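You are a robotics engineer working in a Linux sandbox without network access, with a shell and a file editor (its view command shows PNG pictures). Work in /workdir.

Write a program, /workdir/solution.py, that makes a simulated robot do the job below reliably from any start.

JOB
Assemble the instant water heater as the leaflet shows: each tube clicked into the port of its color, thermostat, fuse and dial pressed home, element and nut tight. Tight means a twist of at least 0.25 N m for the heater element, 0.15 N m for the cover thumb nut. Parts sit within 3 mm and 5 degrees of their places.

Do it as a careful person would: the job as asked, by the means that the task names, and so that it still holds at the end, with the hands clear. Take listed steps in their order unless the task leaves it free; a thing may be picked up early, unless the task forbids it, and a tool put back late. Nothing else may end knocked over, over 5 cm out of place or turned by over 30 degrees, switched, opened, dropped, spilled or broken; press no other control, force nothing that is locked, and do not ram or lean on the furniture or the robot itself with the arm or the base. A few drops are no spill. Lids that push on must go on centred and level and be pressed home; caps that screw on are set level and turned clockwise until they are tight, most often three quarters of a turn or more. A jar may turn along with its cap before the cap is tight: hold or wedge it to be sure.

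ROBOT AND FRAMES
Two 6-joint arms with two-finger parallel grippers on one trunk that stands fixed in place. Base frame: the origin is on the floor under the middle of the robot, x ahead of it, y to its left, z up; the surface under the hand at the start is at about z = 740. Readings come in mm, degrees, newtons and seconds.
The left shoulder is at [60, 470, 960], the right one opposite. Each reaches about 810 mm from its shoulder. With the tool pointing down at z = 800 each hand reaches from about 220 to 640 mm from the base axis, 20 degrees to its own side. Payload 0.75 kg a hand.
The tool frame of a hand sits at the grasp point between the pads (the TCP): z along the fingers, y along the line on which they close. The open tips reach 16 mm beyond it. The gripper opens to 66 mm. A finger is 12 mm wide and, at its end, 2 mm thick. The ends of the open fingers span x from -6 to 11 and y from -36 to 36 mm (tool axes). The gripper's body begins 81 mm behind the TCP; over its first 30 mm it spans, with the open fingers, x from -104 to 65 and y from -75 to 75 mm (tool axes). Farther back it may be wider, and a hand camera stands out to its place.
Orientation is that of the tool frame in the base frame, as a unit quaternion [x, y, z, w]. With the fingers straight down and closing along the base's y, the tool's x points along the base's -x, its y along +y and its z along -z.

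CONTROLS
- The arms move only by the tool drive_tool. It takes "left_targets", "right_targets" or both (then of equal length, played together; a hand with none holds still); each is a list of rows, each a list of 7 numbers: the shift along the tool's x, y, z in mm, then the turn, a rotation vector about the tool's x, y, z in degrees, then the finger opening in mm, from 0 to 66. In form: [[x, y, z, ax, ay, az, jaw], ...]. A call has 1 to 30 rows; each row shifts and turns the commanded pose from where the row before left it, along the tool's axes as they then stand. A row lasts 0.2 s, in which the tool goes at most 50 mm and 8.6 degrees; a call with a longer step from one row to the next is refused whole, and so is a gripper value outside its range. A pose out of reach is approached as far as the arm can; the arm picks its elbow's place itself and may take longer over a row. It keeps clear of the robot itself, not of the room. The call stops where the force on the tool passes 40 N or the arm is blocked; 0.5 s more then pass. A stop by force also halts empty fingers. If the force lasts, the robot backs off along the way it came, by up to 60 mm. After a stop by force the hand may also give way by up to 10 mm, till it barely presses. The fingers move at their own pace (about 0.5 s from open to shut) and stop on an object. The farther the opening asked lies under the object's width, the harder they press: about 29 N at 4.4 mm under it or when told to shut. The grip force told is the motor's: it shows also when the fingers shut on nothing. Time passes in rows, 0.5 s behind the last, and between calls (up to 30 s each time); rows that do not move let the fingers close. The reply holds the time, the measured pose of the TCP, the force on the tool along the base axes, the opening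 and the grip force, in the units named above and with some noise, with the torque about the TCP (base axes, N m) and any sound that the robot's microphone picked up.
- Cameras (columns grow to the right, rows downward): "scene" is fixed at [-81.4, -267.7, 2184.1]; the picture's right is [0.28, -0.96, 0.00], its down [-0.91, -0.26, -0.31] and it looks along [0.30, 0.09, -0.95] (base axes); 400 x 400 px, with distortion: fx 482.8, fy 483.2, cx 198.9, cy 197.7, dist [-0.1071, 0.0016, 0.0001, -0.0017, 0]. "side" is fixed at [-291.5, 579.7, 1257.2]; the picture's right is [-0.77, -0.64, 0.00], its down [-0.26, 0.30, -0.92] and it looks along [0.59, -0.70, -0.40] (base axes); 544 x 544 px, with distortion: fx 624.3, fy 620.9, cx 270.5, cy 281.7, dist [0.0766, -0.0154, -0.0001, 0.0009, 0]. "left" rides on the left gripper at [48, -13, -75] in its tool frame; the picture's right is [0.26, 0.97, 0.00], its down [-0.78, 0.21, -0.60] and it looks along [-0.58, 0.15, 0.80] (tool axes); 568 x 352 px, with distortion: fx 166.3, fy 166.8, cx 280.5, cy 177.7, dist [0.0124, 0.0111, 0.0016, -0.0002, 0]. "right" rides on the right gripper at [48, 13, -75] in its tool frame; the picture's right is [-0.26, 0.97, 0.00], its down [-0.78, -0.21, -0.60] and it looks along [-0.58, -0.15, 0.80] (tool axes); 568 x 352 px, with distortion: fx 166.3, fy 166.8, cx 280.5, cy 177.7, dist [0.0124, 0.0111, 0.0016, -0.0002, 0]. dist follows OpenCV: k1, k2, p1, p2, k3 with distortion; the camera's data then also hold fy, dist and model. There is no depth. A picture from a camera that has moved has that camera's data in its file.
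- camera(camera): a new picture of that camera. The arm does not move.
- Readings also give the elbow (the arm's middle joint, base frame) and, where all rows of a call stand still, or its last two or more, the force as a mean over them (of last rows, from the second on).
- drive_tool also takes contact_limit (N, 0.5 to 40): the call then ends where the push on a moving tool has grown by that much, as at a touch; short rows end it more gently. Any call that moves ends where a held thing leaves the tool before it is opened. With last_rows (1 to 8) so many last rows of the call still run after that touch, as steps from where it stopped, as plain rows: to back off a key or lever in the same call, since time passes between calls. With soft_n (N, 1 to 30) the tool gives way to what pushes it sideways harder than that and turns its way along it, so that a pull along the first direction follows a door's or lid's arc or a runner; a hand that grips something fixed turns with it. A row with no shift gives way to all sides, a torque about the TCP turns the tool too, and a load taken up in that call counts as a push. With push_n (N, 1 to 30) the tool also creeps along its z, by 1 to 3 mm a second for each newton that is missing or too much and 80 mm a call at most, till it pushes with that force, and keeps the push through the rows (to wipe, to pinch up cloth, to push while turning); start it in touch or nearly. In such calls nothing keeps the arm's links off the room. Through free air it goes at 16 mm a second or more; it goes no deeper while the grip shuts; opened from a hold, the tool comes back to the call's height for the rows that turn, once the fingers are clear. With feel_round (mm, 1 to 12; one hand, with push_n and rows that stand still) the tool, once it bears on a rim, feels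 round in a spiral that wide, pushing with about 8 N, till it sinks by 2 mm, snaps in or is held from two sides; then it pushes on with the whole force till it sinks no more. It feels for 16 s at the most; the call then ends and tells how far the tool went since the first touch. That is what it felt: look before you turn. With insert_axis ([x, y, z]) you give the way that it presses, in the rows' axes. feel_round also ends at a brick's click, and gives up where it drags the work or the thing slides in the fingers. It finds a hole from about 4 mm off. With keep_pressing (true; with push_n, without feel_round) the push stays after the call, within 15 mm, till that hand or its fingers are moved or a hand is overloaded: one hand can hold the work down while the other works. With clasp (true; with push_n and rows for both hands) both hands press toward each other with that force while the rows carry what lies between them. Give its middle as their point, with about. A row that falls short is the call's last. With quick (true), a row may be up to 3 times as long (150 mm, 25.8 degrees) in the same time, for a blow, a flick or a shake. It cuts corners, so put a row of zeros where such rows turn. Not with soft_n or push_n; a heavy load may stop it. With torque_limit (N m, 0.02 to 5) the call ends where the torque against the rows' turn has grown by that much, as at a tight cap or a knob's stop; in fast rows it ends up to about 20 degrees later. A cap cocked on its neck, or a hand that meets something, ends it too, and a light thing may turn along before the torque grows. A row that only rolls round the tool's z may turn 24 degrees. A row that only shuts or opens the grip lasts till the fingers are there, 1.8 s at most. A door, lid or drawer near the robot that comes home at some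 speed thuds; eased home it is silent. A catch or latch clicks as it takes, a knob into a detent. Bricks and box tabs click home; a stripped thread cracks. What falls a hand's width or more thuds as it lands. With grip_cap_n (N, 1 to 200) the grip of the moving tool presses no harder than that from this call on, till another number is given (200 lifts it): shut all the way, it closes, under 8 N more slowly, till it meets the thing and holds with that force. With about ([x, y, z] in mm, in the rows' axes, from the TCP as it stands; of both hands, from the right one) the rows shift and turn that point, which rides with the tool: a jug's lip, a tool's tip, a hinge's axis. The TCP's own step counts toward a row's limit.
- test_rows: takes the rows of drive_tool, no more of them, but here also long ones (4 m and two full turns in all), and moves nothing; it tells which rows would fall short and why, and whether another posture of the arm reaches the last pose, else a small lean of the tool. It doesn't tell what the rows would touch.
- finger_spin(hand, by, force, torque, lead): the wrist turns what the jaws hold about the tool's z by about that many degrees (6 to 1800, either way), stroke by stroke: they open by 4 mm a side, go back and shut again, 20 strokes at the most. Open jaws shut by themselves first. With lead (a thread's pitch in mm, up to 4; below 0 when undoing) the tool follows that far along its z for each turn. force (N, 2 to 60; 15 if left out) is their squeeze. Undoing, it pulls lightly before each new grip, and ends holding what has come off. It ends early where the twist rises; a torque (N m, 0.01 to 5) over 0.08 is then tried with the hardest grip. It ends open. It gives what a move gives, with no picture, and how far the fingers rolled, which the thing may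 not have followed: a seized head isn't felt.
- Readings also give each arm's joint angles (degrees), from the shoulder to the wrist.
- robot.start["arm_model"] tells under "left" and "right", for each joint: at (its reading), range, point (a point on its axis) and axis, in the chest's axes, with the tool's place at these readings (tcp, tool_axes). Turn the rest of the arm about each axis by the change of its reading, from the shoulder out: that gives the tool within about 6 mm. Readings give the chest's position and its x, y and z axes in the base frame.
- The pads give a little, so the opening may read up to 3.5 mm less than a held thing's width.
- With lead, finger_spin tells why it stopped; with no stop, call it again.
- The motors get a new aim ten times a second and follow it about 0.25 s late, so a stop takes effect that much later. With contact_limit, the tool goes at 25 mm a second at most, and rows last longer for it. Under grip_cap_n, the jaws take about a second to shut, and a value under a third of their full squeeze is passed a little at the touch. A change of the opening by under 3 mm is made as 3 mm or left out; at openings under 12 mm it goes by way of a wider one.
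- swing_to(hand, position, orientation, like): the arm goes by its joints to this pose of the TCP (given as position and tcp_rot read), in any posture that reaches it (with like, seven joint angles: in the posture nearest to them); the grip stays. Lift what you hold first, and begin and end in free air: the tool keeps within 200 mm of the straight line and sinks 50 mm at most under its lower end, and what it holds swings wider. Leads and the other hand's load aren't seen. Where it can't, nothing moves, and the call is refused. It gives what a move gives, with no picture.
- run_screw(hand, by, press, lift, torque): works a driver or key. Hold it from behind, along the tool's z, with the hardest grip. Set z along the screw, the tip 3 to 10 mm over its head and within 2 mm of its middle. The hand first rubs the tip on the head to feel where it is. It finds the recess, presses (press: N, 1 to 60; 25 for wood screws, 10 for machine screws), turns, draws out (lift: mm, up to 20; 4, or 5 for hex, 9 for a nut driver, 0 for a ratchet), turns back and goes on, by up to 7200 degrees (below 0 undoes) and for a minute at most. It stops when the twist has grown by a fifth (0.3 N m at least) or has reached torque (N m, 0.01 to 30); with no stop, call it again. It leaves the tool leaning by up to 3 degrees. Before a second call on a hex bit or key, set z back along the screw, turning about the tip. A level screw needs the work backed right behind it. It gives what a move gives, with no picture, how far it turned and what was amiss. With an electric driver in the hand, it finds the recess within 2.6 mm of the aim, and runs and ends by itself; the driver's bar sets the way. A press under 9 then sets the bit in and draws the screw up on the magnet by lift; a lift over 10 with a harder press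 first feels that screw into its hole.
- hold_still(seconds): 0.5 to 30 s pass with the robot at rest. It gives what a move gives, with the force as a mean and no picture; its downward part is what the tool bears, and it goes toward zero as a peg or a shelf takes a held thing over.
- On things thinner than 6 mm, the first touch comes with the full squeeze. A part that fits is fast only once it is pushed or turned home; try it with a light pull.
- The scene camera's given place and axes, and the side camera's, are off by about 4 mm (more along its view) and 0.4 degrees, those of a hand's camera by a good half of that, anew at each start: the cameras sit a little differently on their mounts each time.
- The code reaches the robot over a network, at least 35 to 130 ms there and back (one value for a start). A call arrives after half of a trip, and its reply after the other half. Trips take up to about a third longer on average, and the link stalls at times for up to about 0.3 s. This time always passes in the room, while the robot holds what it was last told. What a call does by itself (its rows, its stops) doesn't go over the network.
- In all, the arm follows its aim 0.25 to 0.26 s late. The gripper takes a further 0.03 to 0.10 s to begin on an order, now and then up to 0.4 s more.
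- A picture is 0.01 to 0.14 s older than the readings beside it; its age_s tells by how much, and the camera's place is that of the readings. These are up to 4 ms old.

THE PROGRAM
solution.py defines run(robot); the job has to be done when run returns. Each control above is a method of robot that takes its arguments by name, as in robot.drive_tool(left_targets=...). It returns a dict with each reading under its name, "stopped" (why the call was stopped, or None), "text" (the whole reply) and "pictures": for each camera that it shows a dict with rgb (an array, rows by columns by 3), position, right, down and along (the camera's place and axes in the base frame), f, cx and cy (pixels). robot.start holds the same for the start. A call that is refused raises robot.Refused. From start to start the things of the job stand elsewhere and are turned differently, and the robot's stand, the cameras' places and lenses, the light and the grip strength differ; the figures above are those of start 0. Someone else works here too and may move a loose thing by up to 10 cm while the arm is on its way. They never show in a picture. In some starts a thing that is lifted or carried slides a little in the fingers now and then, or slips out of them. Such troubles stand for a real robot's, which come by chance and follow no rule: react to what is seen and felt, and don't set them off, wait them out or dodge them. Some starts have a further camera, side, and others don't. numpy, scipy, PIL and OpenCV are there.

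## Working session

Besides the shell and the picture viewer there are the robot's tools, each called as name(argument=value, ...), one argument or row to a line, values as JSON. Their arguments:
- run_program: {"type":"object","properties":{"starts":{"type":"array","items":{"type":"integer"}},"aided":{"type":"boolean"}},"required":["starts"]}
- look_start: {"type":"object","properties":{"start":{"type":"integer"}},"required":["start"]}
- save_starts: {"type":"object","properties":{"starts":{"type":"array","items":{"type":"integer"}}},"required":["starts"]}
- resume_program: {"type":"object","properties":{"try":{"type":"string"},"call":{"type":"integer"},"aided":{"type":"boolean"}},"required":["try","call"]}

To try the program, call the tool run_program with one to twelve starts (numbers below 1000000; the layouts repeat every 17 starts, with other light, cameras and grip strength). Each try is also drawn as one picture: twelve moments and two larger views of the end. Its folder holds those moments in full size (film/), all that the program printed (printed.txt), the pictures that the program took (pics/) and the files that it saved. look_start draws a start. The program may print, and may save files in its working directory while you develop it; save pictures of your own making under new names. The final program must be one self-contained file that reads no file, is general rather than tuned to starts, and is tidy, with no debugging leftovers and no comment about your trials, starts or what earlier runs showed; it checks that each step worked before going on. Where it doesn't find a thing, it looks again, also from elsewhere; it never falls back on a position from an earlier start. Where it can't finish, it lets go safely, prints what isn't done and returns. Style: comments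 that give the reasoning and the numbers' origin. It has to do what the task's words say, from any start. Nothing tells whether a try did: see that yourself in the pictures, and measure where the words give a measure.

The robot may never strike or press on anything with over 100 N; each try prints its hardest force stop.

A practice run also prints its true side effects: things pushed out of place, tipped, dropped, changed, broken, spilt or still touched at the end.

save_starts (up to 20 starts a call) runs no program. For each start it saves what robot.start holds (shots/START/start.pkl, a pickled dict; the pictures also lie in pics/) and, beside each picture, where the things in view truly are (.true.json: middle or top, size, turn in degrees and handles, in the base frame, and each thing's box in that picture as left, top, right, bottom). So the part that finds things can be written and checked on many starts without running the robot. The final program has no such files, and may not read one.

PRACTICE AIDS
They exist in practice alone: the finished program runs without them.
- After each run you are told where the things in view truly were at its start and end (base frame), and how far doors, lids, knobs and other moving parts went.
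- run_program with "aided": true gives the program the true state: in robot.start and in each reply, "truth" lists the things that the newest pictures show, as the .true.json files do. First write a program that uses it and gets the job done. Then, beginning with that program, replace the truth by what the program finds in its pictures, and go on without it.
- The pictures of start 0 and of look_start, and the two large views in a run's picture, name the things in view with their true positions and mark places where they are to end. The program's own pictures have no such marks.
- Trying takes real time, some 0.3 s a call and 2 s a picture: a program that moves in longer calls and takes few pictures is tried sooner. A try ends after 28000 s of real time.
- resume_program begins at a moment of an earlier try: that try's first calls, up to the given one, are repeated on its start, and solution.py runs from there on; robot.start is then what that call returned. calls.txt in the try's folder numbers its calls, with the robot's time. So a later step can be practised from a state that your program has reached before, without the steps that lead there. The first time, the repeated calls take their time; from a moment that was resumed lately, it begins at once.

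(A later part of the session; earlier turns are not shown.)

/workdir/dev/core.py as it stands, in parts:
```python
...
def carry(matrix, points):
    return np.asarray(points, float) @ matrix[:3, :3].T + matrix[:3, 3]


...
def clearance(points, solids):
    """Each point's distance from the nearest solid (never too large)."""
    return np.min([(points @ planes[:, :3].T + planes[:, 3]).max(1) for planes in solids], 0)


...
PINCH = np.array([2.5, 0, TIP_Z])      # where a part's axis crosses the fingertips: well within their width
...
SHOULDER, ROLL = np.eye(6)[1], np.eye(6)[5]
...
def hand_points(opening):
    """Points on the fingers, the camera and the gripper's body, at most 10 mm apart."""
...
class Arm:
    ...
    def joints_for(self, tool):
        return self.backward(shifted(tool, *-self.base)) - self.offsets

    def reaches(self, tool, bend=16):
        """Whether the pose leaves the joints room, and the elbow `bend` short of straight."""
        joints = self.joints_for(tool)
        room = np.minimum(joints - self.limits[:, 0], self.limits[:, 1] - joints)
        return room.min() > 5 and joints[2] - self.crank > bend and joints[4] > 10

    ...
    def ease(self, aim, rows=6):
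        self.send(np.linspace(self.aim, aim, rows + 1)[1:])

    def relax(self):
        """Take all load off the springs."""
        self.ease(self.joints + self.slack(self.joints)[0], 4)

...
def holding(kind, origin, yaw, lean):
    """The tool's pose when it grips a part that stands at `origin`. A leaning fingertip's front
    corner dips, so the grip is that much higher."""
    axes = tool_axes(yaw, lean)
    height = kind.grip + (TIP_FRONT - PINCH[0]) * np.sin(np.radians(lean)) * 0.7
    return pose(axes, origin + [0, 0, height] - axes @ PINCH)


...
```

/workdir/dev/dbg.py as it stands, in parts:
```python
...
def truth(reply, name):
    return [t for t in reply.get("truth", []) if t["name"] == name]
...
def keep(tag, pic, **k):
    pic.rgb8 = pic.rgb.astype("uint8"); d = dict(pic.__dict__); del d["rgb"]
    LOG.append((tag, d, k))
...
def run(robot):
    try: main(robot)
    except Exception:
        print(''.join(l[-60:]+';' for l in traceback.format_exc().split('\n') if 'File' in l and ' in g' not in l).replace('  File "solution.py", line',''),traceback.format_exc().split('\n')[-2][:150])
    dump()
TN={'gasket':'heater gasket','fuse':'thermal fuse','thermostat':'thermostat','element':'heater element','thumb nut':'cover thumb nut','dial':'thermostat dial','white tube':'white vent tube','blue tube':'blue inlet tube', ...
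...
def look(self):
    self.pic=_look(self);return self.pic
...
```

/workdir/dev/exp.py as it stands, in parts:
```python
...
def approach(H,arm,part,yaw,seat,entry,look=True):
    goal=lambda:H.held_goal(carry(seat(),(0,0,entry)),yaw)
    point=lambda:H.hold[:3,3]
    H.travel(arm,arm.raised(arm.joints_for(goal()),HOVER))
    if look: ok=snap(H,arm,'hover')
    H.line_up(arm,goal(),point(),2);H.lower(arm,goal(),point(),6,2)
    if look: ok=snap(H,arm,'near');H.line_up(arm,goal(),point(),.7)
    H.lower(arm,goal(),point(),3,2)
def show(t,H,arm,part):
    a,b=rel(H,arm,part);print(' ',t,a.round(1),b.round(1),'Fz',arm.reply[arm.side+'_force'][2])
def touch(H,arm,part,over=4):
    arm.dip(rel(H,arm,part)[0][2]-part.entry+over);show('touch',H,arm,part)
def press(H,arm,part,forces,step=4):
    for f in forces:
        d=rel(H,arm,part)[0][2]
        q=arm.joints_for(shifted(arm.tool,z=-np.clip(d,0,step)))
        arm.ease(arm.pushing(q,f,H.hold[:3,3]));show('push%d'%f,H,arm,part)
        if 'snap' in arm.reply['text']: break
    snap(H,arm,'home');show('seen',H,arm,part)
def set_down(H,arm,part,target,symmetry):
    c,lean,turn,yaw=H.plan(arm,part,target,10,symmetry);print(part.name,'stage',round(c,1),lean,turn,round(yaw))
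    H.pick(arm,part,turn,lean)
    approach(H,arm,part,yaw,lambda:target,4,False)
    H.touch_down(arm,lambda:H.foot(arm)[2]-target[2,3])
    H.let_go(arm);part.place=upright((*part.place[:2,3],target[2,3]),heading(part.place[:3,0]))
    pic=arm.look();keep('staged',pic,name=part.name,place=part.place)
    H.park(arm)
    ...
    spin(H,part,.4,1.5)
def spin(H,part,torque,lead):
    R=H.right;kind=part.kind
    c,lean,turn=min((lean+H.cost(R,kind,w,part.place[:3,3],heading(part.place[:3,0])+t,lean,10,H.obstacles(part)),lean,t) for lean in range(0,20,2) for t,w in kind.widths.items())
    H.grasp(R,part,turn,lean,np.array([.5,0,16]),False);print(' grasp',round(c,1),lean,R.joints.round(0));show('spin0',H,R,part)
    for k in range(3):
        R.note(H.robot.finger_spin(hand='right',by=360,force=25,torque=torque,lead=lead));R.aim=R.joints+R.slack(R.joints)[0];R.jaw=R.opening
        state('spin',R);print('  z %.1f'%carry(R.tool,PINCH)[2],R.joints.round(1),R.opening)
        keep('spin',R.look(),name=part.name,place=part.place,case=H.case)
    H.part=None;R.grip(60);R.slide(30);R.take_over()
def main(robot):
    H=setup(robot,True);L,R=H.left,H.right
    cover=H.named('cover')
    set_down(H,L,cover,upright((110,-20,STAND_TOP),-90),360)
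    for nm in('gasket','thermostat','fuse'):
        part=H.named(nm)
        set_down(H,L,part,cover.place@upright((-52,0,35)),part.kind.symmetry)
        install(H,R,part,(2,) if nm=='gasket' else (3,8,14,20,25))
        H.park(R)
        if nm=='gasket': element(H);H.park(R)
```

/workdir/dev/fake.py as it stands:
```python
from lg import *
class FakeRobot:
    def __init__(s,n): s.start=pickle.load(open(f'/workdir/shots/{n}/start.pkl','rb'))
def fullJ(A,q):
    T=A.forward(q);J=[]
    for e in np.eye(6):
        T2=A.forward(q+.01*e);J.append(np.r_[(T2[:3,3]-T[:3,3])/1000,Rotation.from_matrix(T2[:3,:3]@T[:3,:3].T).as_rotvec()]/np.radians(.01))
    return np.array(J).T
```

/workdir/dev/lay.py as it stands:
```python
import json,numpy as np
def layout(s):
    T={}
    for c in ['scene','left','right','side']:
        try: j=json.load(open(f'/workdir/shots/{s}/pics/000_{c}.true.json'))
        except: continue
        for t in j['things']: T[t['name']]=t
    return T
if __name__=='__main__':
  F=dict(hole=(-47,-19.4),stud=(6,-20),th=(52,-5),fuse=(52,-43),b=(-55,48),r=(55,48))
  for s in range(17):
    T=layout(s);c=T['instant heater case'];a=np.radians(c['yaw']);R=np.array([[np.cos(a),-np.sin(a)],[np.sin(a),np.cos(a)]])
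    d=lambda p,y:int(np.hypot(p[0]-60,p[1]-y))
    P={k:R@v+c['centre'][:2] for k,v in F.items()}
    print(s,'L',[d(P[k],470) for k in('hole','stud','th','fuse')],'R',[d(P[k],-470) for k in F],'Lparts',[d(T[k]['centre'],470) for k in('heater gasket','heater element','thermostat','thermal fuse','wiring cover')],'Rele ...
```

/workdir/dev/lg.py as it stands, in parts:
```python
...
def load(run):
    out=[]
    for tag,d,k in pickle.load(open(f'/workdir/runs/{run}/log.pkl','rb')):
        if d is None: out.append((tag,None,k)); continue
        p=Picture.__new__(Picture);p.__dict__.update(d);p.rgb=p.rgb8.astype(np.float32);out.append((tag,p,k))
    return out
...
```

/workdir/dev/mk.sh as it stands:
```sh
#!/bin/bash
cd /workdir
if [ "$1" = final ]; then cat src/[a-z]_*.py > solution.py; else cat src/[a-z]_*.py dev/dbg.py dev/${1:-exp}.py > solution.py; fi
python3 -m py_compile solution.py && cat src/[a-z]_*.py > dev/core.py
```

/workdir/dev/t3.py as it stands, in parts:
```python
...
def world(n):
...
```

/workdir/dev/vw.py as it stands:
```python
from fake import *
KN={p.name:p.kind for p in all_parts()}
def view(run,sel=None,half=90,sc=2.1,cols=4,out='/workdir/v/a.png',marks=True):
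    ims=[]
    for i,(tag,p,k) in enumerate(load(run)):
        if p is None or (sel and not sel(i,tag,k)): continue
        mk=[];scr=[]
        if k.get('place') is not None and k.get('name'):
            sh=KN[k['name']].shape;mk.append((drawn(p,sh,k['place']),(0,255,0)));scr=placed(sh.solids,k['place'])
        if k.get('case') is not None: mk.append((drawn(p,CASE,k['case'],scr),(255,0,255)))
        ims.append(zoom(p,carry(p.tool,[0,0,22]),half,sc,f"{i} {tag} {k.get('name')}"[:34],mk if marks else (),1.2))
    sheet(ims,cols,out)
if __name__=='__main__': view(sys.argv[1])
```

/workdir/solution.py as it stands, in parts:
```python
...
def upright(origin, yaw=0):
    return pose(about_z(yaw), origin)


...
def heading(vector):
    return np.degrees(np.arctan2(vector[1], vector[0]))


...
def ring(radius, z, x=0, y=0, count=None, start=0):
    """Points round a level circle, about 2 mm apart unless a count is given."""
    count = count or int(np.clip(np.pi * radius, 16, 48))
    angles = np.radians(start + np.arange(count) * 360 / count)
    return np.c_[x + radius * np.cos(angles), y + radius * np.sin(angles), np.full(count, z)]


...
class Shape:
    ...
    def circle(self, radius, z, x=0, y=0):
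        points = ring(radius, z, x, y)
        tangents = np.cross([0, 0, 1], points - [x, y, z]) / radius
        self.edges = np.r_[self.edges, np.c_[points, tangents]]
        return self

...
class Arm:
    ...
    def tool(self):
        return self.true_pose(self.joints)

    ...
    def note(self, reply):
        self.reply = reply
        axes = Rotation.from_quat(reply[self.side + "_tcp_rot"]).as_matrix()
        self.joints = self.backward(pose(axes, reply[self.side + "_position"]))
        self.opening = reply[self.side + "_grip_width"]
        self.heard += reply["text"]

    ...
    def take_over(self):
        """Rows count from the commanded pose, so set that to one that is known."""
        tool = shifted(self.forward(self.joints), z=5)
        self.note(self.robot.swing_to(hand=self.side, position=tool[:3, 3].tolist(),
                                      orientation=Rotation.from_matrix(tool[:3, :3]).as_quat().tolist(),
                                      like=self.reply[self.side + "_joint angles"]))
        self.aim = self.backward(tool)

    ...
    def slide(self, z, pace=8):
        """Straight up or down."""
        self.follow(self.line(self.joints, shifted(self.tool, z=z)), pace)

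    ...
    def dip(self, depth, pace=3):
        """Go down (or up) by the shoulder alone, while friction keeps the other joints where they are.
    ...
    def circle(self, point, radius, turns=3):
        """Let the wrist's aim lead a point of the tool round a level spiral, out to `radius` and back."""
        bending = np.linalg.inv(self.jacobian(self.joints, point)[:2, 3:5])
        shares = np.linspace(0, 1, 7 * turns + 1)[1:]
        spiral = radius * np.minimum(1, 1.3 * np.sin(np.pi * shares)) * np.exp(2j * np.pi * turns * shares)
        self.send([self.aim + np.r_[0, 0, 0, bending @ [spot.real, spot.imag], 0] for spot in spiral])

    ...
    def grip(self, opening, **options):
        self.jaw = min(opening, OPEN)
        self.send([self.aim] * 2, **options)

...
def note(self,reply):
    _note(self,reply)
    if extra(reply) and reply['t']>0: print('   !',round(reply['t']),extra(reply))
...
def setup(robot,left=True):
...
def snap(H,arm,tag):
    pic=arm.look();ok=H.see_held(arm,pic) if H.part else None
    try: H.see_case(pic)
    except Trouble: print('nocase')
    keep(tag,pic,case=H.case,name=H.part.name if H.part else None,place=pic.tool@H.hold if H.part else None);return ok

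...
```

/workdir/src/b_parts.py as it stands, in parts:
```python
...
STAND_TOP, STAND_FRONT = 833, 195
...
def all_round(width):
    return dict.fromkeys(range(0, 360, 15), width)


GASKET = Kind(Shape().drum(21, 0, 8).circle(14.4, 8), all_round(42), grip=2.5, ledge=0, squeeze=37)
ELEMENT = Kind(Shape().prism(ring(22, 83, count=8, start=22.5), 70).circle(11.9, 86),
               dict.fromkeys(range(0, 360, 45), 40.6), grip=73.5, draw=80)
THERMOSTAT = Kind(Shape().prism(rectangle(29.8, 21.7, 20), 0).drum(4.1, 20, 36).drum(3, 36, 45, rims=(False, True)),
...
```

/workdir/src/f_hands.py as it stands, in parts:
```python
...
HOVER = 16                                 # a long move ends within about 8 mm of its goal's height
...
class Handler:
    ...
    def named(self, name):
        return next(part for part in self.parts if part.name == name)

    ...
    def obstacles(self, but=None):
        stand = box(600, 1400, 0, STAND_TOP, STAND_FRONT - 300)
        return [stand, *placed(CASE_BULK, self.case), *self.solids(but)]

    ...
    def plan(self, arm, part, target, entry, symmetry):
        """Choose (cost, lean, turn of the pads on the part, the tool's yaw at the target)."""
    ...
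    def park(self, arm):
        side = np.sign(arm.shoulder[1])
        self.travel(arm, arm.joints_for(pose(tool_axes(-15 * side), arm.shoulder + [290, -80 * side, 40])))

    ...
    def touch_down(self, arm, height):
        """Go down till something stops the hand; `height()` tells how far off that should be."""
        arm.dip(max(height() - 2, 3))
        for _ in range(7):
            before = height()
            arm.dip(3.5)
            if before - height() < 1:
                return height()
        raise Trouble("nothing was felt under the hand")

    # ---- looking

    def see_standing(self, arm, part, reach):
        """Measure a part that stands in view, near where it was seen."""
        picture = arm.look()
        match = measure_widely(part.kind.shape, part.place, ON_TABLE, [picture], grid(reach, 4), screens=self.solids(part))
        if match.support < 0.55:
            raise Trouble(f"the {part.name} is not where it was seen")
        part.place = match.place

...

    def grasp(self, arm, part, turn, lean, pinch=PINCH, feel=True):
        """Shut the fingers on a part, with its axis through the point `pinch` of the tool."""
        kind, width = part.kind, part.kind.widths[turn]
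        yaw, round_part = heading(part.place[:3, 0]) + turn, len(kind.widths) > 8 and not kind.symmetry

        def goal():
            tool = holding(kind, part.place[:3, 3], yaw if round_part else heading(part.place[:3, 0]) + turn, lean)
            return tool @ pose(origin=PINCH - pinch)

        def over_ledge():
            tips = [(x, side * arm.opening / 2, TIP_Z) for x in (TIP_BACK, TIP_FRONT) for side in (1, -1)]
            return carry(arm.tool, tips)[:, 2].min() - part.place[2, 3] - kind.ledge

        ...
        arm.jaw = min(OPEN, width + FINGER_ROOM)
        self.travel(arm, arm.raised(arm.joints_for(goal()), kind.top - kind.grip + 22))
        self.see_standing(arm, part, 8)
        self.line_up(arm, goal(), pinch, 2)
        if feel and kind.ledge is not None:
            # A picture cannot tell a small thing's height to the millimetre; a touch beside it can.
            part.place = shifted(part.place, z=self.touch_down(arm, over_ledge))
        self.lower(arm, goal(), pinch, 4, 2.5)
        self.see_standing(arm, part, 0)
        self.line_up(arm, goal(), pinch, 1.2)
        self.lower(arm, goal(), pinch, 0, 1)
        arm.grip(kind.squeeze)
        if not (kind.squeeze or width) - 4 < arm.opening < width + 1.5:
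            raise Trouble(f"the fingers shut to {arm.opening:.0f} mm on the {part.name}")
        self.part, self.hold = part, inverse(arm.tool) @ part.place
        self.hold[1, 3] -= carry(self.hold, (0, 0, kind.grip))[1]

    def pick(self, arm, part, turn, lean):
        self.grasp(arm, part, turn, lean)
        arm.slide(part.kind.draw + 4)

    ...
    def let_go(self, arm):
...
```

View /workdir/start0/pics/000_scene.png

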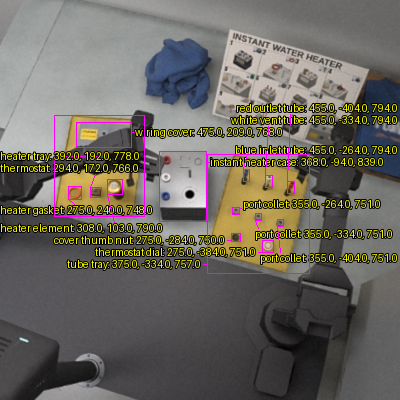

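```bash
cd /workdir; python3 - <<'E'
import re
def sub(f,a,b):
    s=open(f).read();assert a in s,(f,a);open(f,'w').write(s.replace(a,b))
sub('src/b_parts.py','''ring(22, 83, count=8, start=22.5), 70).circle(11.9, 86),
               dict.fromkeys(range(0, 360, 45), 40.6)''','''ring(21.8, 83, count=8), 70).circle(11.9, 86),
               dict.fromkeys(np.arange(22.5, 360, 45), 40.3)''')
sub('src/f_hands.py','''        arm.dip(max(height() - 2, 3))
        for _ in range(7):
            before = height()
            arm.dip(3.5)
            if before - height() < 1:
                return height()
''','''        arm.dip(max(height() - 2, 3))
        heights = [height()]
        for _ in range(8):
            arm.dip(3.5)
            heights.append(height())
            # Friction alone can hold the shoulder through one step, but not through two.
            if len(heights) > 2 and heights[-3] - heights[-1] < 2:
                return heights[-2]
''')
sub('src/f_hands.py','self.see_standing(arm, part, 0)','self.see_standing(arm, part, 4)')
s=open('dev/exp.py').read()
s=s[:s.index('def main(robot)')]+'''
def nut(H):
    part=H.named('thumb nut');arm=H.right
    c,lean,turn,yaw=H.plan(arm,part,H.case@part.seat,part.entry+HOVER,None);print(part.name,round(c,1),lean,turn,round(yaw))
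    H.pick(arm,part,turn,lean)
    approach(H,arm,part,yaw,lambda:H.case@part.seat,part.entry)
    touch(H,arm,part);arm.circle(H.hold[:3,3],3);show('circle',H,arm,part);arm.dip(4);show('dip',H,arm,part);snap(H,arm,'rest');show('rest',H,arm,part)
    H.let_go(arm);part.place=upright(part.place[:3,3],heading(part.place[:3,0]));part.fitted=True
    spin(H,part,.25,1.25)
def attempt(H,f,*a):
    try: f(H,*a)
    except Trouble as e:
        print('FAILED',e,''.join(l[-40:]+';' for l in traceback.format_exc().split('\\n') if 'File' in l and ' in g' not in l).replace('  File "solution.py", line',''))
        H.part=None
        for arm in(H.left,H.right):
            arm.take_over();arm.grip(60)
            if arm.tool[2,3]<960: arm.slide(40)
            H.park(arm)
def main(robot):
    H=setup(robot,True);L,R=H.left,H.right
    cover=H.named('cover')
    set_down(H,L,cover,upright((110,-20,STAND_TOP),-90),360)
    for nm in('gasket','thermostat','fuse'):
        part=H.named(nm)
        attempt(H,set_down,L,part,cover.place@upright((-52,0,35)),part.kind.symmetry)
        attempt(H,install,R,part,(2,) if nm=='gasket' else (3,8,14,20,25))
        H.park(R)
        if nm=='gasket': attempt(H,element);H.park(R)
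    attempt(H,install,R,cover,(2,5))
    attempt(H,nut)
    attempt(H,install,R,H.named('dial'),(3,8,14,20,25))
    H.park(R)
'''
s=s.replace("for k in range(3):\n        R.note(H.robot.finger_spin(hand='right',by=360","for k in range(3):\n        R.note(H.robot.finger_spin(hand='right',by=720")
open('dev/exp.py','w').write(s)
E
dev/mk.sh
```

```text
(no output)
```

run_program(
  starts=[12],
  aided=true,
)

```text
start 12: the program ran to its end; ended at 1006 s after 459 calls; force stops 0; side effects: none; picture: runs/018_start12/film.png
truly, at the start (base frame, mm): instant heater case middle [369.0, -122.0, 839.0], turned -114.0 degrees; heater gasket middle [345.0, 223.0, 748.0], turned -89.0 degrees; port collet middle [401.0, -320.0, 751.0], turned -86.0 degrees; port collet middle [406.0, -390.0, 751.0], turned -86.0 degrees; port collet middle [411.0, -460.0, 751.0], turned -86.0 degrees; wiring cover middle [535.0, 155.0, 768.0], turned -89.0 degrees; heater element middle [351.0, 83.0, 790.0], turned -89.0 degrees; thermostat middle [350.0, 153.0, 766.0], turned -89.0 degrees; thermal fuse middle [420.0, 224.0, 752.0], turned -89.0 degrees; cover thumb nut middle [323.0, -346.0, 750.0], turned -86.0 degrees; thermostat dial middle [330.0, -445.0, 751.0], turned -86.0 degrees; blue inlet tube middle [501.0, -313.0, 794.0], turned -86.0 degrees; white vent tube middle [506.0, -383.0, 794.0], turned -86.0 degrees; red outlet tube middle [511.0, -452.0, 794.0], turned -86.0 degrees; tube tray middle [426.0, -388.0, 757.0], turned -86.0 degrees; heater tray middle [450.0, 154.0, 778.0], turned -89.0 degrees
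truly, at the end (base frame, mm): instant heater case middle [369.0, -122.0, 839.0], turned -114.0 degrees; port collet middle [401.0, -320.0, 751.0], turned -86.0 degrees; port collet middle [406.0, -390.0, 751.0], turned -86.0 degrees; port collet middle [412.0, -460.0, 751.0], turned -86.0 degrees; wiring cover middle [351.0, -115.0, 903.0], turned -116.0 degrees; heater element middle [350.0, 82.0, 790.0], turned -89.0 degrees; thermal fuse middle [308.0, -152.0, 887.0], turned -156.0 degrees; cover thumb nut middle [348.0, -119.0, 939.0], turned 13.0 degrees; thermostat dial middle [343.0, -167.0, 922.0], turned -39.0 degrees; blue inlet tube middle [501.0, -313.0, 794.0], turned -86.0 degrees; white vent tube middle [506.0, -383.0, 794.0], turned -86.0 degrees; red outlet tube middle [511.0, -452.0, 794.0], turned -86.0 degrees; tube tray middle [426.0, -388.0, 757.0], turned -86.0 degrees; heater tray middle [450.0, 154.0, 778.0], turned -90.0 degrees
z 0.3
  seen [-0.8 -1.  -0.9] [0.5 0.2] Fz 0.3
element right 8.3 15 157.5 51
  retry: the fingers shut to 43 mm on the element
FAILED the fingers shut to 43 mm on the element ile "solution.py", line 1074, in attempt;ile "solution.py", line 1046, in element; 866, in pick;
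thermostat stage 5.7 0 0 -90
  touch_down left -0.7
  grip 20.8 33.1
  touch_down left 5.2
thermostat 1.2 0 180 66
  touch_down right -2.6
  grip 20.8 33.0
  touch [-0.4  0.4  3.8] [-0.5  0.2] Fz 5.6
  circle [-0.8  0.2  0.1] [-0.5 -0.1] Fz 0.9
  push3 [-0.7  0.1  0.1] [-0.5 -0.2] Fz 2.7
  push8 [-0.8  0.1 -0.2] [-0.5 -0.2] Fz 9.5
   ! 438 heard: snap
  push14 [-0.9 -0.  -1.4] [-0.6 -0.3] Fz 17.2
  seen [-1.1 -0.  -1.5] [-0.3  0.3] Fz 17.2
fuse stage 1.1 0 60 -75
  touch_down left -1.2
  grip 13.5 33.0
  touch_down left 2.8
fuse 1.1 0 225 66
  touch_down right -2.5
  grip 13.3 33.6
  touch [-0.6 -0.3  1.9] [-0.4  1.6] Fz 4.1
  circle [-0.7 -0.4  0.7] [-0.3  1.4] Fz 1.3
  push3 [-0.6 -0.4  0.3] [-0.4  1.4] Fz 2.3
  push8 [-0.7 -0.3 -0.9] [-0.4  1.4] Fz 11.4
   ! 562 heard: snap
  push14 [-0.8  0.  -2.7] [-0.3  1.3] Fz 14.1
  seen [-1.1  0.1 -2.1] [-0.3  1.9] Fz 14.1
cover 0.9 0 165 51
  touch_down right -2.1
  grip 29.2 33.0
nocase
nocase
  touch [ 0.1  0.4 19.6] [-0.  -0.7] Fz -1.6
  circle [-0.  -1.4 17.7] [-0.4 -1. ] Fz -0.4
  push2 [ 1.  -1.7 14.6] [-0.4 -1.2] Fz -1.9
  push5 [ 0.9 -1.6  6.5] [-0.5 -1.7] Fz 0.9
  seen [ 1.5 -0.5  7. ] [-0.6 -1.8] Fz 0.9
thumb nut 1.2 0 90 51
  touch_down right 1.1
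  grip 23.8 33.3
  touch [-0.9  0.7  5.7] [0.9 3.7] Fz 0.6
  circle [-0.8  0.7  5.6] [0.9 3.5] Fz 1.7
  dip [-0.8  0.7  5.6] [0.7 3.3] Fz 5.1
  rest [-1.1  0.6  5.3] [1.3 5. ] Fz 5.1
  grip 23.8 32.8
 grasp 0.4 0 [51. 22. 81. -2. 79.  1.]
  spin0 [-0.5 -0.8  5.3] [-0.3  0. ] Fz 2.7
   ! 766 fingers rolled: 268.0 | strokes: 7
  z 924.5 [ 50.5  23.2  81.4  -1.4  77.6 175.3] 66.0
   ! 833 fingers rolled: 3.0 | strokes: 3
  z 916.2 [ 50.5  24.7  80.7  -0.6  77.4 175.2] 65.5
   ! 916 fingers rolled: 2.0 | strokes: 3 | stopped: the arm has no room for the strokes
  z 917.0 [ 50.5  24.9  80.1  -0.5  78.1 171.4] 28.3
dial 15.7 0 90 51
  retry: the dial is not where it was seen
  touch_down right 1.7
  grip 28.9 33.2
  touch [-1.1  0.2  7.9] [-0.4  0.2] Fz 2.5
  circle [-1.   0.7  7.7] [-0.4  0.2] Fz 5.9
  push3 [-1.1  0.8  7.7] [-0.4  0.4] Fz 13.3
  push8 [-1.1  1.   7.3] [-0.2  0.8] Fz 17.8
   ! 994 heard: snap
  push14 [-0.9  0.8  0.3] [-0.4  0.4] Fz 14.5
  seen [-0.1  0.5  0.5] [-1.1 -2.7] Fz 14.5
```

```bash
cd /workdir/dev; grep -n -A12 -E "finger_spin" ../runs/018_start12/calls.txt | head -30; python3 - <<'E'
from vw import *
L=load('018_start12')
idx=[i for i,(t,p,k) in enumerate(L) if p is not None and (t in('spin','rest') or (k.get('name') in('cover','dial') and t in('hover','near','home','after')) or (k.get('name') in ('thermostat','fuse') and t=='after'))]
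print(idx)
view('018_start12',lambda i,t,k:i in idx,half=110,sc=1.3,cols=5)
E
```

```text
402:402 766.1 s finger_spin
403-403 766.2 s camera
404:404 833.2 s finger_spin
405-405 833.3 s camera
406:406 915.9 s finger_spin
407-407 916.0 s camera
408-408 917.2 s drive_tool
409-409 919.7 s drive_tool
410-410 920.5 s swing_to
411-411 923.5 s drive_tool
412-412 930.0 s drive_tool
413-413 931.6 s drive_tool
414-414 935.0 s drive_tool
415-415 935.0 s camera
416-416 936.2 s drive_tool
417-417 938.8 s drive_tool
418-418 938.9 s camera
[226, 296, 319, 322, 329, 333, 361, 375, 377, 379, 408, 411, 420, 424]
```

View /workdir/v/a.png

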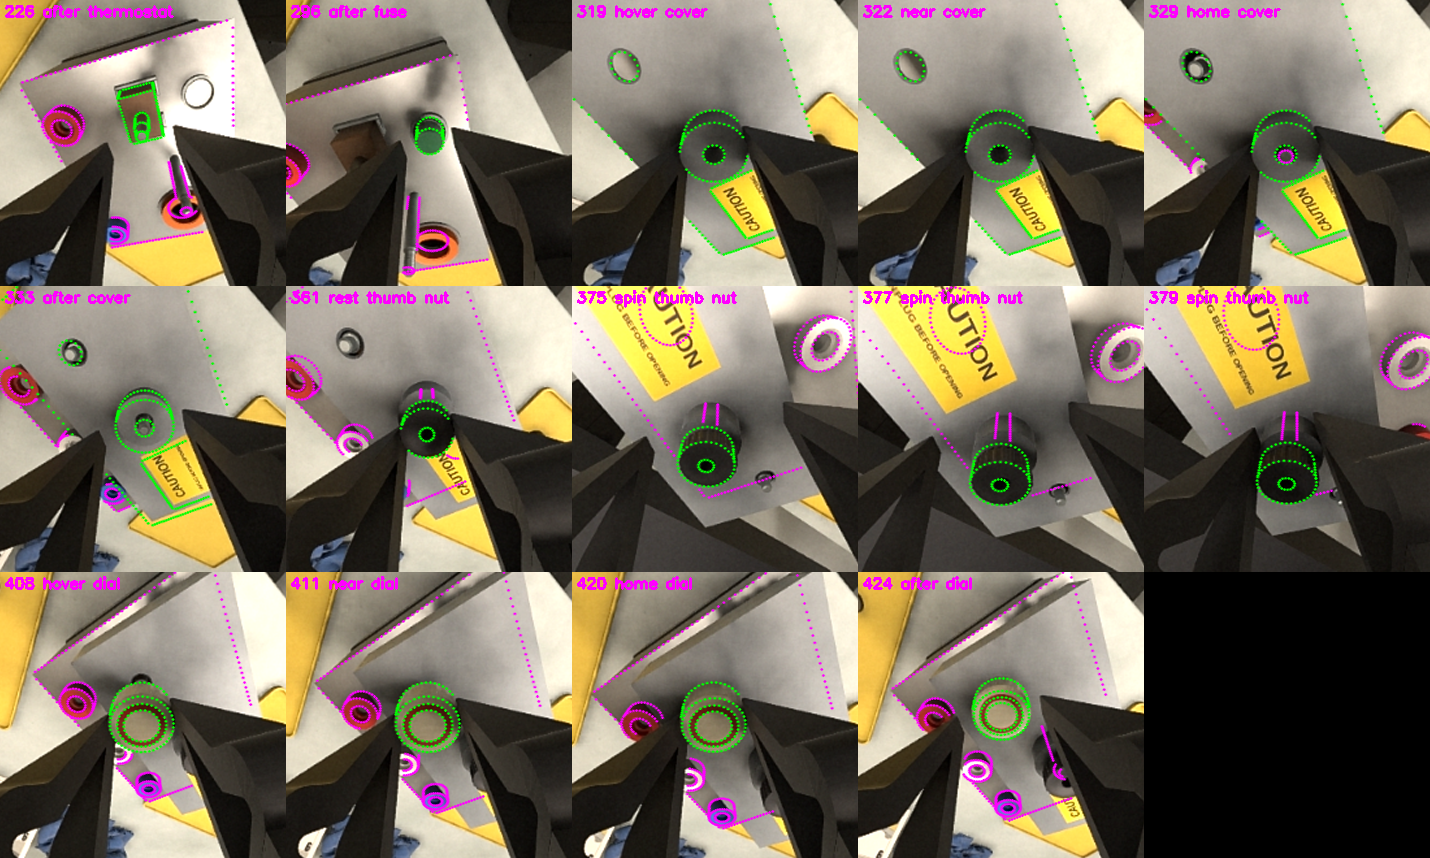

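```bash
cd /workdir/dev; python3 - <<'E'
from t3 import *
for n in range(17):
    H=world(n);out=[]
    for nm in('element','thumb nut'):
        p=H.named(nm);o=(H.case@p.seat)[:3,3]+[0,0,5]
        for arm in (H.right,H.left):
            for lean in range(0,40,1):
                y=heading(o-arm.shoulder);T=holding(p.kind,o,y,lean)
                if arm.reaches(T): break
            out.append('%s d%.0f lean%d bend%.0f'%(arm.side[0],np.hypot(*(o-arm.shoulder)[:2]),lean,arm.joints_for(T)[2]-arm.crank))
    print(n,H.case[:2,3],round(heading(H.case[:3,0])),' | '.join(out))
print(H.right.limits,H.right.lengths,H.right.crank)
E
```

```text
0 [368. -94.] 16 r d436 lean0 bend80 | l d654 lean20 bend16 | r d480 lean0 bend61 | l d663 lean26 bend19
1 [384. -59.] -64 r d528 lean0 bend48 | l d572 lean0 bend22 | r d503 lean0 bend53 | l d625 lean16 bend18
2 [ 415. -111.] 23 r d454 lean0 bend75 | l d696 lean32 bend20 | r d503 lean0 bend53 | l d702 lean36 bend18
3 [459. -69.] -121 r d607 lean8 bend16 | l d635 lean16 bend20 | r d555 lean0 bend25 | l d655 lean24 bend20
4 [435. -65.] -61 r d550 lean0 bend38 | l d605 lean8 bend20 | r d531 lean0 bend40 | l d657 lean24 bend17
5 [460. -72.] -58 r d557 lean0 bend33 | l d626 lean13 bend18 | r d543 lean0 bend34 | l d678 lean30 bend19
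6 [ 441. -134.] 115 r d516 lean0 bend53 | l d763 lean39 bend0 | r d529 lean0 bend42 | l d711 lean39 bend20
7 [453. -33.] -17 r d551 lean0 bend37 | l d613 lean10 bend19 | r d573 lean3 bend20 | l d655 lean24 bend19
8 [363. -63.] -165 r d557 lean0 bend33 | l d608 lean9 bend20 | r d516 lean0 bend48 | l d592 lean8 bend19
9 [ 435. -135.] -29 r d470 lean0 bend70 | l d682 lean28 bend19 | r d486 lean0 bend59 | l d727 lean39 bend0
10 [ 413. -127.] -114 r d530 lean0 bend48 | l d651 lean20 bend20 | r d479 lean0 bend62 | l d681 lean30 bend16
11 [ 438. -138.] 94 r d493 lean0 bend62 | l d767 lean39 bend0 | r d523 lean0 bend45 | l d720 lean39 bend0
12 [ 369. -122.] -114 r d505 lean0 bend58 | l d623 lean13 bend20 | r d454 lean0 bend70 | l d656 lean24 bend18
13 [359. -79.] -97 r d524 lean0 bend50 | l d576 lean0 bend18 | r d477 lean0 bend63 | l d619 lean15 bend20
14 [ 421. -114.] -105 r d539 lean0 bend43 | l d640 lean17 bend19 | r d492 lean0 bend57 | l d676 lean29 bend17
15 [ 461. -131.] 158 r d566 lean0 bend27 | l d751 lean39 bend0 | r d540 lean0 bend36 | l d706 lean37 bend17
16 [375. -88.] -79 r d512 lean0 bend55 | l d590 lean4 bend19 | r d476 lean0 bend63 | l d640 lean20 bend18
[[-175.  175.]
 [-104.   70.]
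 [   2.  178.]
 [-175.  175.]
 [-105.  126.]
 [-175.  175.]] [np.float64(305.83642686900464), np.float64(300.0406805751514), np.float64(199.82865159931396)] 11.225700446219266
```

```bash
cd /workdir; python3 - <<'E'
def sub(f,a,b):
    s=open(f).read();assert a in s,(f,a);open(f,'w').write(s.replace(a,b))
sub('src/b_parts.py','dict.fromkeys(np.arange(22.5, 360, 45), 40.3)','all_round(44)')
s=open('dev/exp.py').read()
a=s.index('def spin');b=s.index('def nut')
s=s[:a]+'''def spin(H,part,torque,lead):
    R=H.right;kind=part.kind;w=kind.widths[0];o=part.place[:3,3]
    obs=H.obstacles(part);head=heading(o-R.shoulder)
    ok=[y for y in range(-120,121,5) if clearance(carry(holding(kind,o,head+y,0),hand_points(w+10)),obs).min()>2.5]
    runs=np.split(ok,np.where(np.diff(ok)>5)[0]+1);run=max(runs,key=len);hi,lo=run[-1],max(run[0],run[-1]-180)
    print(' range',hi,lo)
    H.grasp(R,part,0,0,np.array([.5,0,16]),False,head+hi);show('spin0',H,R,part)
    R.dip(3);tight=0
    for k in range(12):
        M=[]
        for a in range(6):
            R.ease(R.aim+ROLL*(hi-lo)/6,5);M.append(int(100*R.reply['right_wrist_torque'][2]))
            if abs(M[-1])>torque*100+15: tight+=1
            if tight>2: break
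        t=truth(H.robot.camera(camera='right'),TN[part.name])
        print('  ',k,M,'z %.1f'%carry(R.tool,PINCH)[2],t and (t[0]['centre'][2],t[0]['yaw']))
        if tight>2: break
        R.ease(R.aim-ROLL*.6,2);R.grip(w+10);R.ease(R.aim-ROLL*(hi-lo-.6),25);R.grip(0);R.dip(.8)
    H.part=None;R.relax();R.grip(w+10);keep('spin',R.look(),name=part.name,place=part.place,case=H.case);R.slide(30);R.take_over()
'''+s[b:]
a=s.index('def main')
s=s[:a]+'''def main(robot):
    H=setup(robot,True);L,R=H.left,H.right
    cover=H.named('cover')
    set_down(H,L,cover,upright((110,-20,STAND_TOP),-90),360)
    for nm in('gasket','thermostat','fuse'):
        part=H.named(nm)
        attempt(H,set_down,L,part,cover.place@upright((-52,0,35)),part.kind.symmetry)
        attempt(H,install,R,part,(2,) if nm=='gasket' else (8,14,20,25))
        H.park(R)
        if nm=='gasket': attempt(H,element);H.park(R)
    attempt(H,install,R,cover,(2,2,2,2,2,5))
    attempt(H,nut)
    H.park(R)
'''
s=s.replace("show('push%d'%f,H,arm,part)","").replace(";show('circle',H,arm,part)","")
open('dev/exp.py','w').write(s)
sub('src/f_hands.py','''pinch=PINCH, feel=True):''','''pinch=PINCH, feel=True, yaw=None):''')
sub('src/f_hands.py','''        yaw, round_part = heading(part.place[:3, 0]) + turn, len(kind.widths) > 8 and not kind.symmetry
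''','''        yaw, round_part = heading(part.place[:3, 0]) + turn if yaw is None else yaw, not kind.symmetry
''')
E
dev/mk.sh
```

```text
(no output)
```

run_program(
  starts=[12,0],
  aided=true,
)

```text
start 12: the program ran to its end; ended at 937 s after 542 calls; force stops 1, the hardest at 40 N; side effects: none; picture: runs/019_start12/film.png
truly, at the start (base frame, mm): instant heater case middle [369.0, -122.0, 839.0], turned -114.0 degrees; heater gasket middle [345.0, 223.0, 748.0], turned -89.0 degrees; port collet middle [401.0, -320.0, 751.0], turned -86.0 degrees; port collet middle [406.0, -390.0, 751.0], turned -86.0 degrees; port collet middle [411.0, -460.0, 751.0], turned -86.0 degrees; wiring cover middle [535.0, 155.0, 768.0], turned -89.0 degrees; heater element middle [351.0, 83.0, 790.0], turned -89.0 degrees; thermostat middle [350.0, 153.0, 766.0], turned -89.0 degrees; thermal fuse middle [420.0, 224.0, 752.0], turned -89.0 degrees; cover thumb nut middle [323.0, -346.0, 750.0], turned -86.0 degrees; thermostat dial middle [330.0, -445.0, 751.0], turned -86.0 degrees; blue inlet tube middle [501.0, -313.0, 794.0], turned -86.0 degrees; white vent tube middle [506.0, -383.0, 794.0], turned -86.0 degrees; red outlet tube middle [511.0, -452.0, 794.0], turned -86.0 degrees; tube tray middle [426.0, -388.0, 757.0], turned -86.0 degrees; heater tray middle [450.0, 154.0, 778.0], turned -89.0 degrees
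truly, at the end (base frame, mm): instant heater case middle [359.0, -98.0, 839.0], turned -126.0 degrees; heater gasket middle [369.0, -48.0, 883.0], turned 173.0 degrees; port collet middle [401.0, -320.0, 751.0], turned -86.0 degrees; port collet middle [406.0, -390.0, 751.0], turned -86.0 degrees; port collet middle [411.0, -460.0, 751.0], turned -86.0 degrees; wiring cover middle [355.0, -111.0, 926.0], turned -123.0 degrees; heater element middle [370.0, -48.0, 861.0], turned -123.0 degrees; thermostat middle [339.0, -166.0, 901.0], turned -108.0 degrees; thermal fuse middle [305.0, -156.0, 887.0], turned 174.0 degrees; cover thumb nut middle [355.0, -119.0, 957.0], turned -39.0 degrees; thermostat dial middle [330.0, -445.0, 751.0], turned -86.0 degrees; blue inlet tube middle [501.0, -313.0, 794.0], turned -86.0 degrees; white vent tube middle [506.0, -382.0, 794.0], turned -86.0 degrees; red outlet tube middle [511.0, -452.0, 794.0], turned -86.0 degrees; heater tray middle [450.0, 154.0, 778.0], turned -89.0 degrees; tube tray middle [426.0, -388.0, 757.0], turned -86.0 degrees
.3
  touch_down right -0.1
  down [ 3.6 -0.8  4.9] [-0.4 -1.6] Fz 5.8
  rest [ 1.5 -0.7  5.2] [-0.2 -0.5] Fz 9.2
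 range 75 -45
  grip 42.9 32.8
  spin0 [0.8 0.2 4.8] [-0.1  0. ] Fz 0.5
   0 [14, 12, 13, 15, 16, 19] z 894.9 (865.0, 123.0)
   1 [19, 19, 18, 22, 18, 19] z 890.1 (864.0, 4.0)
   2 [17, 20, 19, 16, 18, 18] z 889.5 (864.0, -115.0)
   3 [18, 24, 17, 17, 16, 20] z 888.1 (863.0, 125.0)
   4 [13, 21, 15, 17, 17, 18] z 887.5 (863.0, 6.0)
   5 [16, 15, 17, 20, 17, 15] z 886.8 (862.0, -113.0)
   6 [20, 17, 16, 15, 19, 20] z 885.5 (862.0, 127.0)
   7 [13, 19, 16, 14, 19, 16] z 883.7 (861.0, 8.0)
   8 [21, 18, 22, 22, 21, 56] z 881.7 (861.0, -109.0)
   ! 521 stopped in row 5 (right hand): the held thing left the tool; the commanded pose is now the measured one
FAILED stopped in row 5 (right hand): the held thing left the tool; the commanded pose is now the measured one ile "solution.py", line 1083, in attempt;ile "solution.py", line 1054, in element; 1066, in spin; 599, in ease; 503, in send;
thermostat stage 5.6 0 0 -90
  touch_down left -0.7
  grip 20.8 33.0
  touch_down left 1.9
thermostat 1.2 0 180 66
  touch_down right -2.6
  grip 20.8 32.8
nocase
nocase
   ! 654 stopped in row 8 (right hand): the force on the tool passed its limit at 40 N (the readings are from after the stop); the commanded pose is now the measured one
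FAILED stopped in row 8 (right hand): the force on the tool passed its limit at 40 N (the readings are from after the stop); the commanded pose is now the measured one ile "solution.py", line 1083, in attempt;ile "solution.py", line 1039, in install; File "solution.py", line 1019, in touch; 583, in dip; 503, in send;
fuse stage 1.1 0 60 -90
  touch_down left -0.8
  grip 13.5 33.3
  touch_down left 4.3
fuse 0.9 0 240 51
  touch_down right 1.1
  retry: the fuse is not where it was seen
  touch_down right 1.1
  grip 13.5 32.8
nocase
nocase
  touch [-0.7 -1.   3.6] [-0.4  0.1] Fz 5.7
nocase
  seen [0.  0.8 0.6] [-0.3  0.2] Fz 28.7
cover 0.9 0 165 51
  touch_down right -2.6
  grip 29.2 33.3
nocase
nocase
  touch [-0.2 -0.3 28.5] [-0.7 -1. ] Fz 7.1
nocase
  seen [-1.9 -0.9 26.3] [-1.1 -0.6] Fz 10.8
thumb nut 26.7 0 90 51
  touch_down right 1.2
  grip 23.8 33.4
nocase
nocase
  touch [-2.   2.6 15. ] [0.8 3.8] Fz 22.7
  dip [-2.5  3.7 14.5] [1.2 3.4] Fz 27.7
nocase
  rest [-2.2  3.9 14.8] [1.2 3.3] Fz 27.7
 936, in run; 1102, in main; 1083, in attempt; 1081, in nut; 1059, in spin; IndexError: index -1 is out of bounds for axis 0 with size 0

start 0: the program ran to its end; ended at 833 s after 470 calls; force stops 2, the hardest at 48 N; side effects: none; picture: runs/019_start0/film.png
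truly, at the start (base frame, mm): instant heater case middle [368.0, -94.0, 839.0], turned 16.0 degrees; heater gasket middle [275.0, 240.0, 748.0], turned -79.0 degrees; port collet middle [355.0, -264.0, 751.0], turned -90.0 degrees; port collet middle [355.0, -334.0, 751.0], turned -90.0 degrees; port collet middle [355.0, -404.0, 751.0], turned -90.0 degrees; wiring cover middle [475.0, 209.0, 768.0], turned -79.0 degrees; heater element middle [308.0, 103.0, 790.0], turned -79.0 degrees; thermostat middle [294.0, 172.0, 766.0], turned -79.0 degrees; thermal fuse middle [348.0, 254.0, 752.0], turned -79.0 degrees; cover thumb nut middle [275.0, -284.0, 750.0], turned -90.0 degrees; thermostat dial middle [275.0, -384.0, 751.0], turned -90.0 degrees; blue inlet tube middle [455.0, -264.0, 794.0], turned -90.0 degrees; white vent tube middle [455.0, -334.0, 794.0], turned -90.0 degrees; red outlet tube middle [455.0, -404.0, 794.0], turned -90.0 degrees; tube tray middle [375.0, -334.0, 757.0], turned -90.0 degrees; heater tray middle [392.0, 192.0, 778.0], turned -79.0 degrees
truly, at the end (base frame, mm): instant heater case middle [291.0, -55.0, 845.0], turned 78.0 degrees; heater gasket middle [300.0, -109.0, 885.0], turned 18.0 degrees; port collet middle [355.0, -264.0, 751.0], turned -95.0 degrees; port collet middle [355.0, -334.0, 751.0], turned -90.0 degrees; port collet middle [355.0, -404.0, 751.0], turned -90.0 degrees; wiring cover middle [383.0, -173.0, 791.0], turned 69.0 degrees; heater element middle [301.0, -107.0, 867.0], turned 52.0 degrees; thermostat middle [436.0, -179.0, 755.0], turned 60.0 degrees; thermal fuse middle [412.0, -201.0, 748.0], turned 11.0 degrees; cover thumb nut middle [492.0, -200.0, 752.0], turned 108.0 degrees; thermostat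 dial middle [275.0, -384.0, 751.0], turned -90.0 degrees; blue inlet tube middle [455.0, -264.0, 794.0], turned -90.0 degrees; white vent tube middle [455.0, -334.0, 794.0], turned -90.0 degrees; red outlet tube middle [455.0, -404.0, 794.0], turned -90.0 degrees; tube tray middle [375.0, -334.0, 757.0], turned -90.0 degrees; heater tray middle [393.0, 193.0, 778.0], turned -79.0 degrees
.0
  grip 37.1 1.4
  touch_down left -2.9
gasket 0.8 0 90 46
  touch_down right 1.3
  grip 36.8 2.0
  touch [ 0.4  0.2 -0.6] [-0.2 -0.5] Fz 1.6
  seen [-0.7  0.5 -3.3] [-0.2 -1.4] Fz 1.1
element right 8.3 15 150 61
  grip 43.0 29.3
  above [-0.2  0.4 72.9] [ 0.4 -0.4] Fz -0.6
  in [-1.1 -0.2 50.5] [-0.5  0.5] Fz -2.7
  in [ 0.6  0.2 30.2] [-0.5  0.1] Fz -3.0
  in [ 0.6 -0.3 16.5] [-0.7  0.2] Fz 4.2
  touch_down right 11.3
  down [ 1.3  0.3 16. ] [-0.4  0.3] Fz 19.1
  rest [-0.6 -0.5  5.2] [-0.1  0.3] Fz 14.0
 range 65 -115
  grip 43.0 29.2
  spin0 [ 0.3 -1.   5.2] [-0.2  0. ] Fz 3.2
   0 [18, 10, 16, 17, 16, 9] z 897.0 (865.0, 88.0)
   ! 393 stopped in row 5 (right hand): the force on the tool passed its limit at 40 N (the readings are from after the stop); the commanded pose is now the measured one
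FAILED stopped in row 5 (right hand): the force on the tool passed its limit at 40 N (the readings are from after the stop); the commanded pose is now the measured one ile "solution.py", line 1083, in attempt;ile "solution.py", line 1054, in element; 1066, in spin; 599, in ease; 503, in send;
thermostat stage 3.6 0 0 -90
  touch_down left -0.0
  grip 21.0 28.8
  touch_down left -0.7
thermostat 1.4 0 180 16
  touch_down right 1.6
  grip 21.0 29.0
nocase
nocase
  touch [0.3 0.4 0.3] [-0.4 -0.3] Fz 1.2
nocase
  seen [ -25.1  -17.4 -101.6] [-6.3  9.2] Fz 3.0
fuse stage 0.9 0 45 -90
  touch_down left 0.0
  grip 13.6 29.0
  touch_down left -0.1
fuse 1.2 0 210 31
  touch_down right 1.3
  grip 13.6 28.9
nocase
nocase
  touch [1.3 0.2 1.2] [-0.6 -0.8] Fz 2.6
nocase
  seen [-20.5 -12.4 -92.9] [-5.   7.5] Fz 3.0
cover 3.7 0 105 121
  touch_down right 1.5
  grip 28.3 28.7
nocase
nocase
  touch [ 2.5 -4.1 21.1] [0.6 0.6] Fz 4.2
nocase
  seen [-0.4 -5.   8.7] [0.1 1.4] Fz 8.4
thumb nut 1.5 0 90 46
   ! 773 stopped in row 11 (right hand): the force on the tool passed its limit at 48 N (the readings are from after the stop); the commanded pose is now the measured one
  retry: stopped in row 11 (right hand): the force on the tool passed its limit at 48 N (the readings are from after the stop); the commanded pose is now the measured one
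  touch_down right 0.2
  grip 23.8 28.7
nocase
nocase
  touch [ 0.3 -0.3  4.3] [ 0.1 -2.1] Fz 1.7
  dip [-0.2 -0.  -0.4] [-0.1 -1.5] Fz 0.4
nocase
  rest [ 0.2  0.5 -0.5] [ 0.2 -2.4] Fz 0.4
   ! 830 heard: thud
 936, in run; 1102, in main; 1083, in attempt; 1081, in nut; 1059, in spin; IndexError: index -1 is out of bounds for axis 0 with size 0
```

```bash
cd /workdir/dev; python3 - <<'E'
from fake import *
for run,t0,t1 in(('019_start12',505,522),('019_start0',378,394)):
  for i,(tag,p,k) in enumerate(load(run)):
    if p is None and t0<k['t']<t1: print('%.0f'%k['t'],tag,k['q'].round(1),(k['aim']-k['q']).round(1),carry(k['tool'],PINCH).round(1),'%.0f'%k['open'],k['F'].round(0),k['M'].round(2))
E
```

```text
508 ease [ 53.2  35.2  69.9  -2.6  77.4 -75.1] [-0.1 -0.8 -0.6 -0.1  0.1  0.4] [363.8 -67.7 880.8] 54 [-1.  0.  0.] [-0.04 -0.08 -0.19]
514 grip [ 53.2  35.2  69.7  -2.8  77.2 -75.4] [-0.1 -0.9 -0.4  0.   0.3  0.7] [364.8 -66.8 881.2] 46 [-4. -5. -3.] [ 0.49 -0.44  0.05]
514 dip [ 53.2  35.2  69.7  -2.8  77.2 -75.4] [-0.1 -0.7 -0.4  0.   0.3  0.7] [364.8 -66.8 881.2] 46 [-4. -5. -1.] [ 0.36 -0.36  0.01]
516 ease [ 52.   35.1  69.8  -4.   79.8 -54.6] [ 1.1 -0.6 -0.5  1.2 -2.3 -0.1] [369.7 -84.4 882.2] 33 [-3. -6.  5.] [-1.8  -0.77 -0.78]
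518 ease [ 52.2  34.7  70.3  -2.9  79.4 -36.6] [ 0.9 -0.2 -1.1  0.1 -2.   1.9] [363.9 -81.4 883.3] 32 [-2. -7. 12.] [0.19 0.32 0.36]
519 ease [ 53.1  34.5  70.4  -2.9  79.  -16.6] [ 0.  -0.  -1.1  0.1 -1.6  1.9] [357.8 -75.3 884.3] 31 [-6. -9.  8.] [-0.05  0.12  0.28]
521 ease [54.1 34.5 70.3 -2.1 79.6  3.3] [0. 0. 0. 0. 0. 0.] [346.9 -69.6 885.2] 0 [-1. -2.  1.] [ 0.04  0.05 -0.04]
381 ease [ 52.9  21.2  90.1  -2.4  70.  -69.1] [-0.1 -0.4 -0.1 -0.   0.1 -0.4] [ 328.1 -119.6  894.5] 54 [0. 1. 3.] [ 0.1  -0.03 -0.1 ]
382 grip [ 53.3  21.1  90.4  -2.3  70.6 -69.1] [-0.5 -0.4 -0.4 -0.1 -0.5 -0.3] [ 322.6 -120.2  893.3] 41 [-3. -1.  5.] [ 0.02 -0.11 -0.1 ]
383 dip [ 53.3  21.1  90.4  -2.3  70.6 -69.1] [-0.5 -0.3 -0.4 -0.1 -0.5 -0.3] [ 322.6 -120.2  893.3] 41 [-3. -1.  7.] [-0.18  0.09 -0.09]
384 ease [ 52.9  21.3  90.3  -2.5  69.2 -40.2] [-0.1 -0.4 -0.2  0.1  0.9  0.8] [ 328.3 -118.2  893. ] 41 [3. 1. 0.] [-0.09  0.51  0.23]
386 ease [ 52.2  21.4  90.   -3.   69.  -10.1] [ 0.6 -0.5  0.1  0.6  1.1  0.7] [ 334.4 -120.5  893.7] 41 [ 4. -0.  1.] [0.25 0.09 0.23]
388 ease [55.  21.  90.4 -1.4 70.5 17.9] [-2.2 -0.1 -0.4 -1.  -0.4  2.6] [ 306.9 -109.5  894.7] 41 [-9. -3.  8.] [ 1.65 -0.61  1.32]
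389 ease [55.5 20.6 90.2 -3.4 70.6 46.2] [-2.7  0.3 -0.2  1.  -0.5  4.4] [ 310.  -109.5  898.6] 43 [-8. -3. 12.] [-0.03 -1.43  2.28]
391 ease [52.6 20.7 90.5 -2.8 71.6 79.4] [ 0.2  0.2 -0.5  0.4 -1.5  1.2] [ 322.6 -124.2  896.4] 42 [-1. -3. 15.] [-0.35  0.33  0.41]
393 ease [ 52.6  21.1  91.1  -2.7  71.9 108.3] [0. 0. 0. 0. 0. 0.] [ 320.8 -127.1  890.2] 0 [ 2.  2. -2.] [ 0.09 -0.13 -0.07]
```

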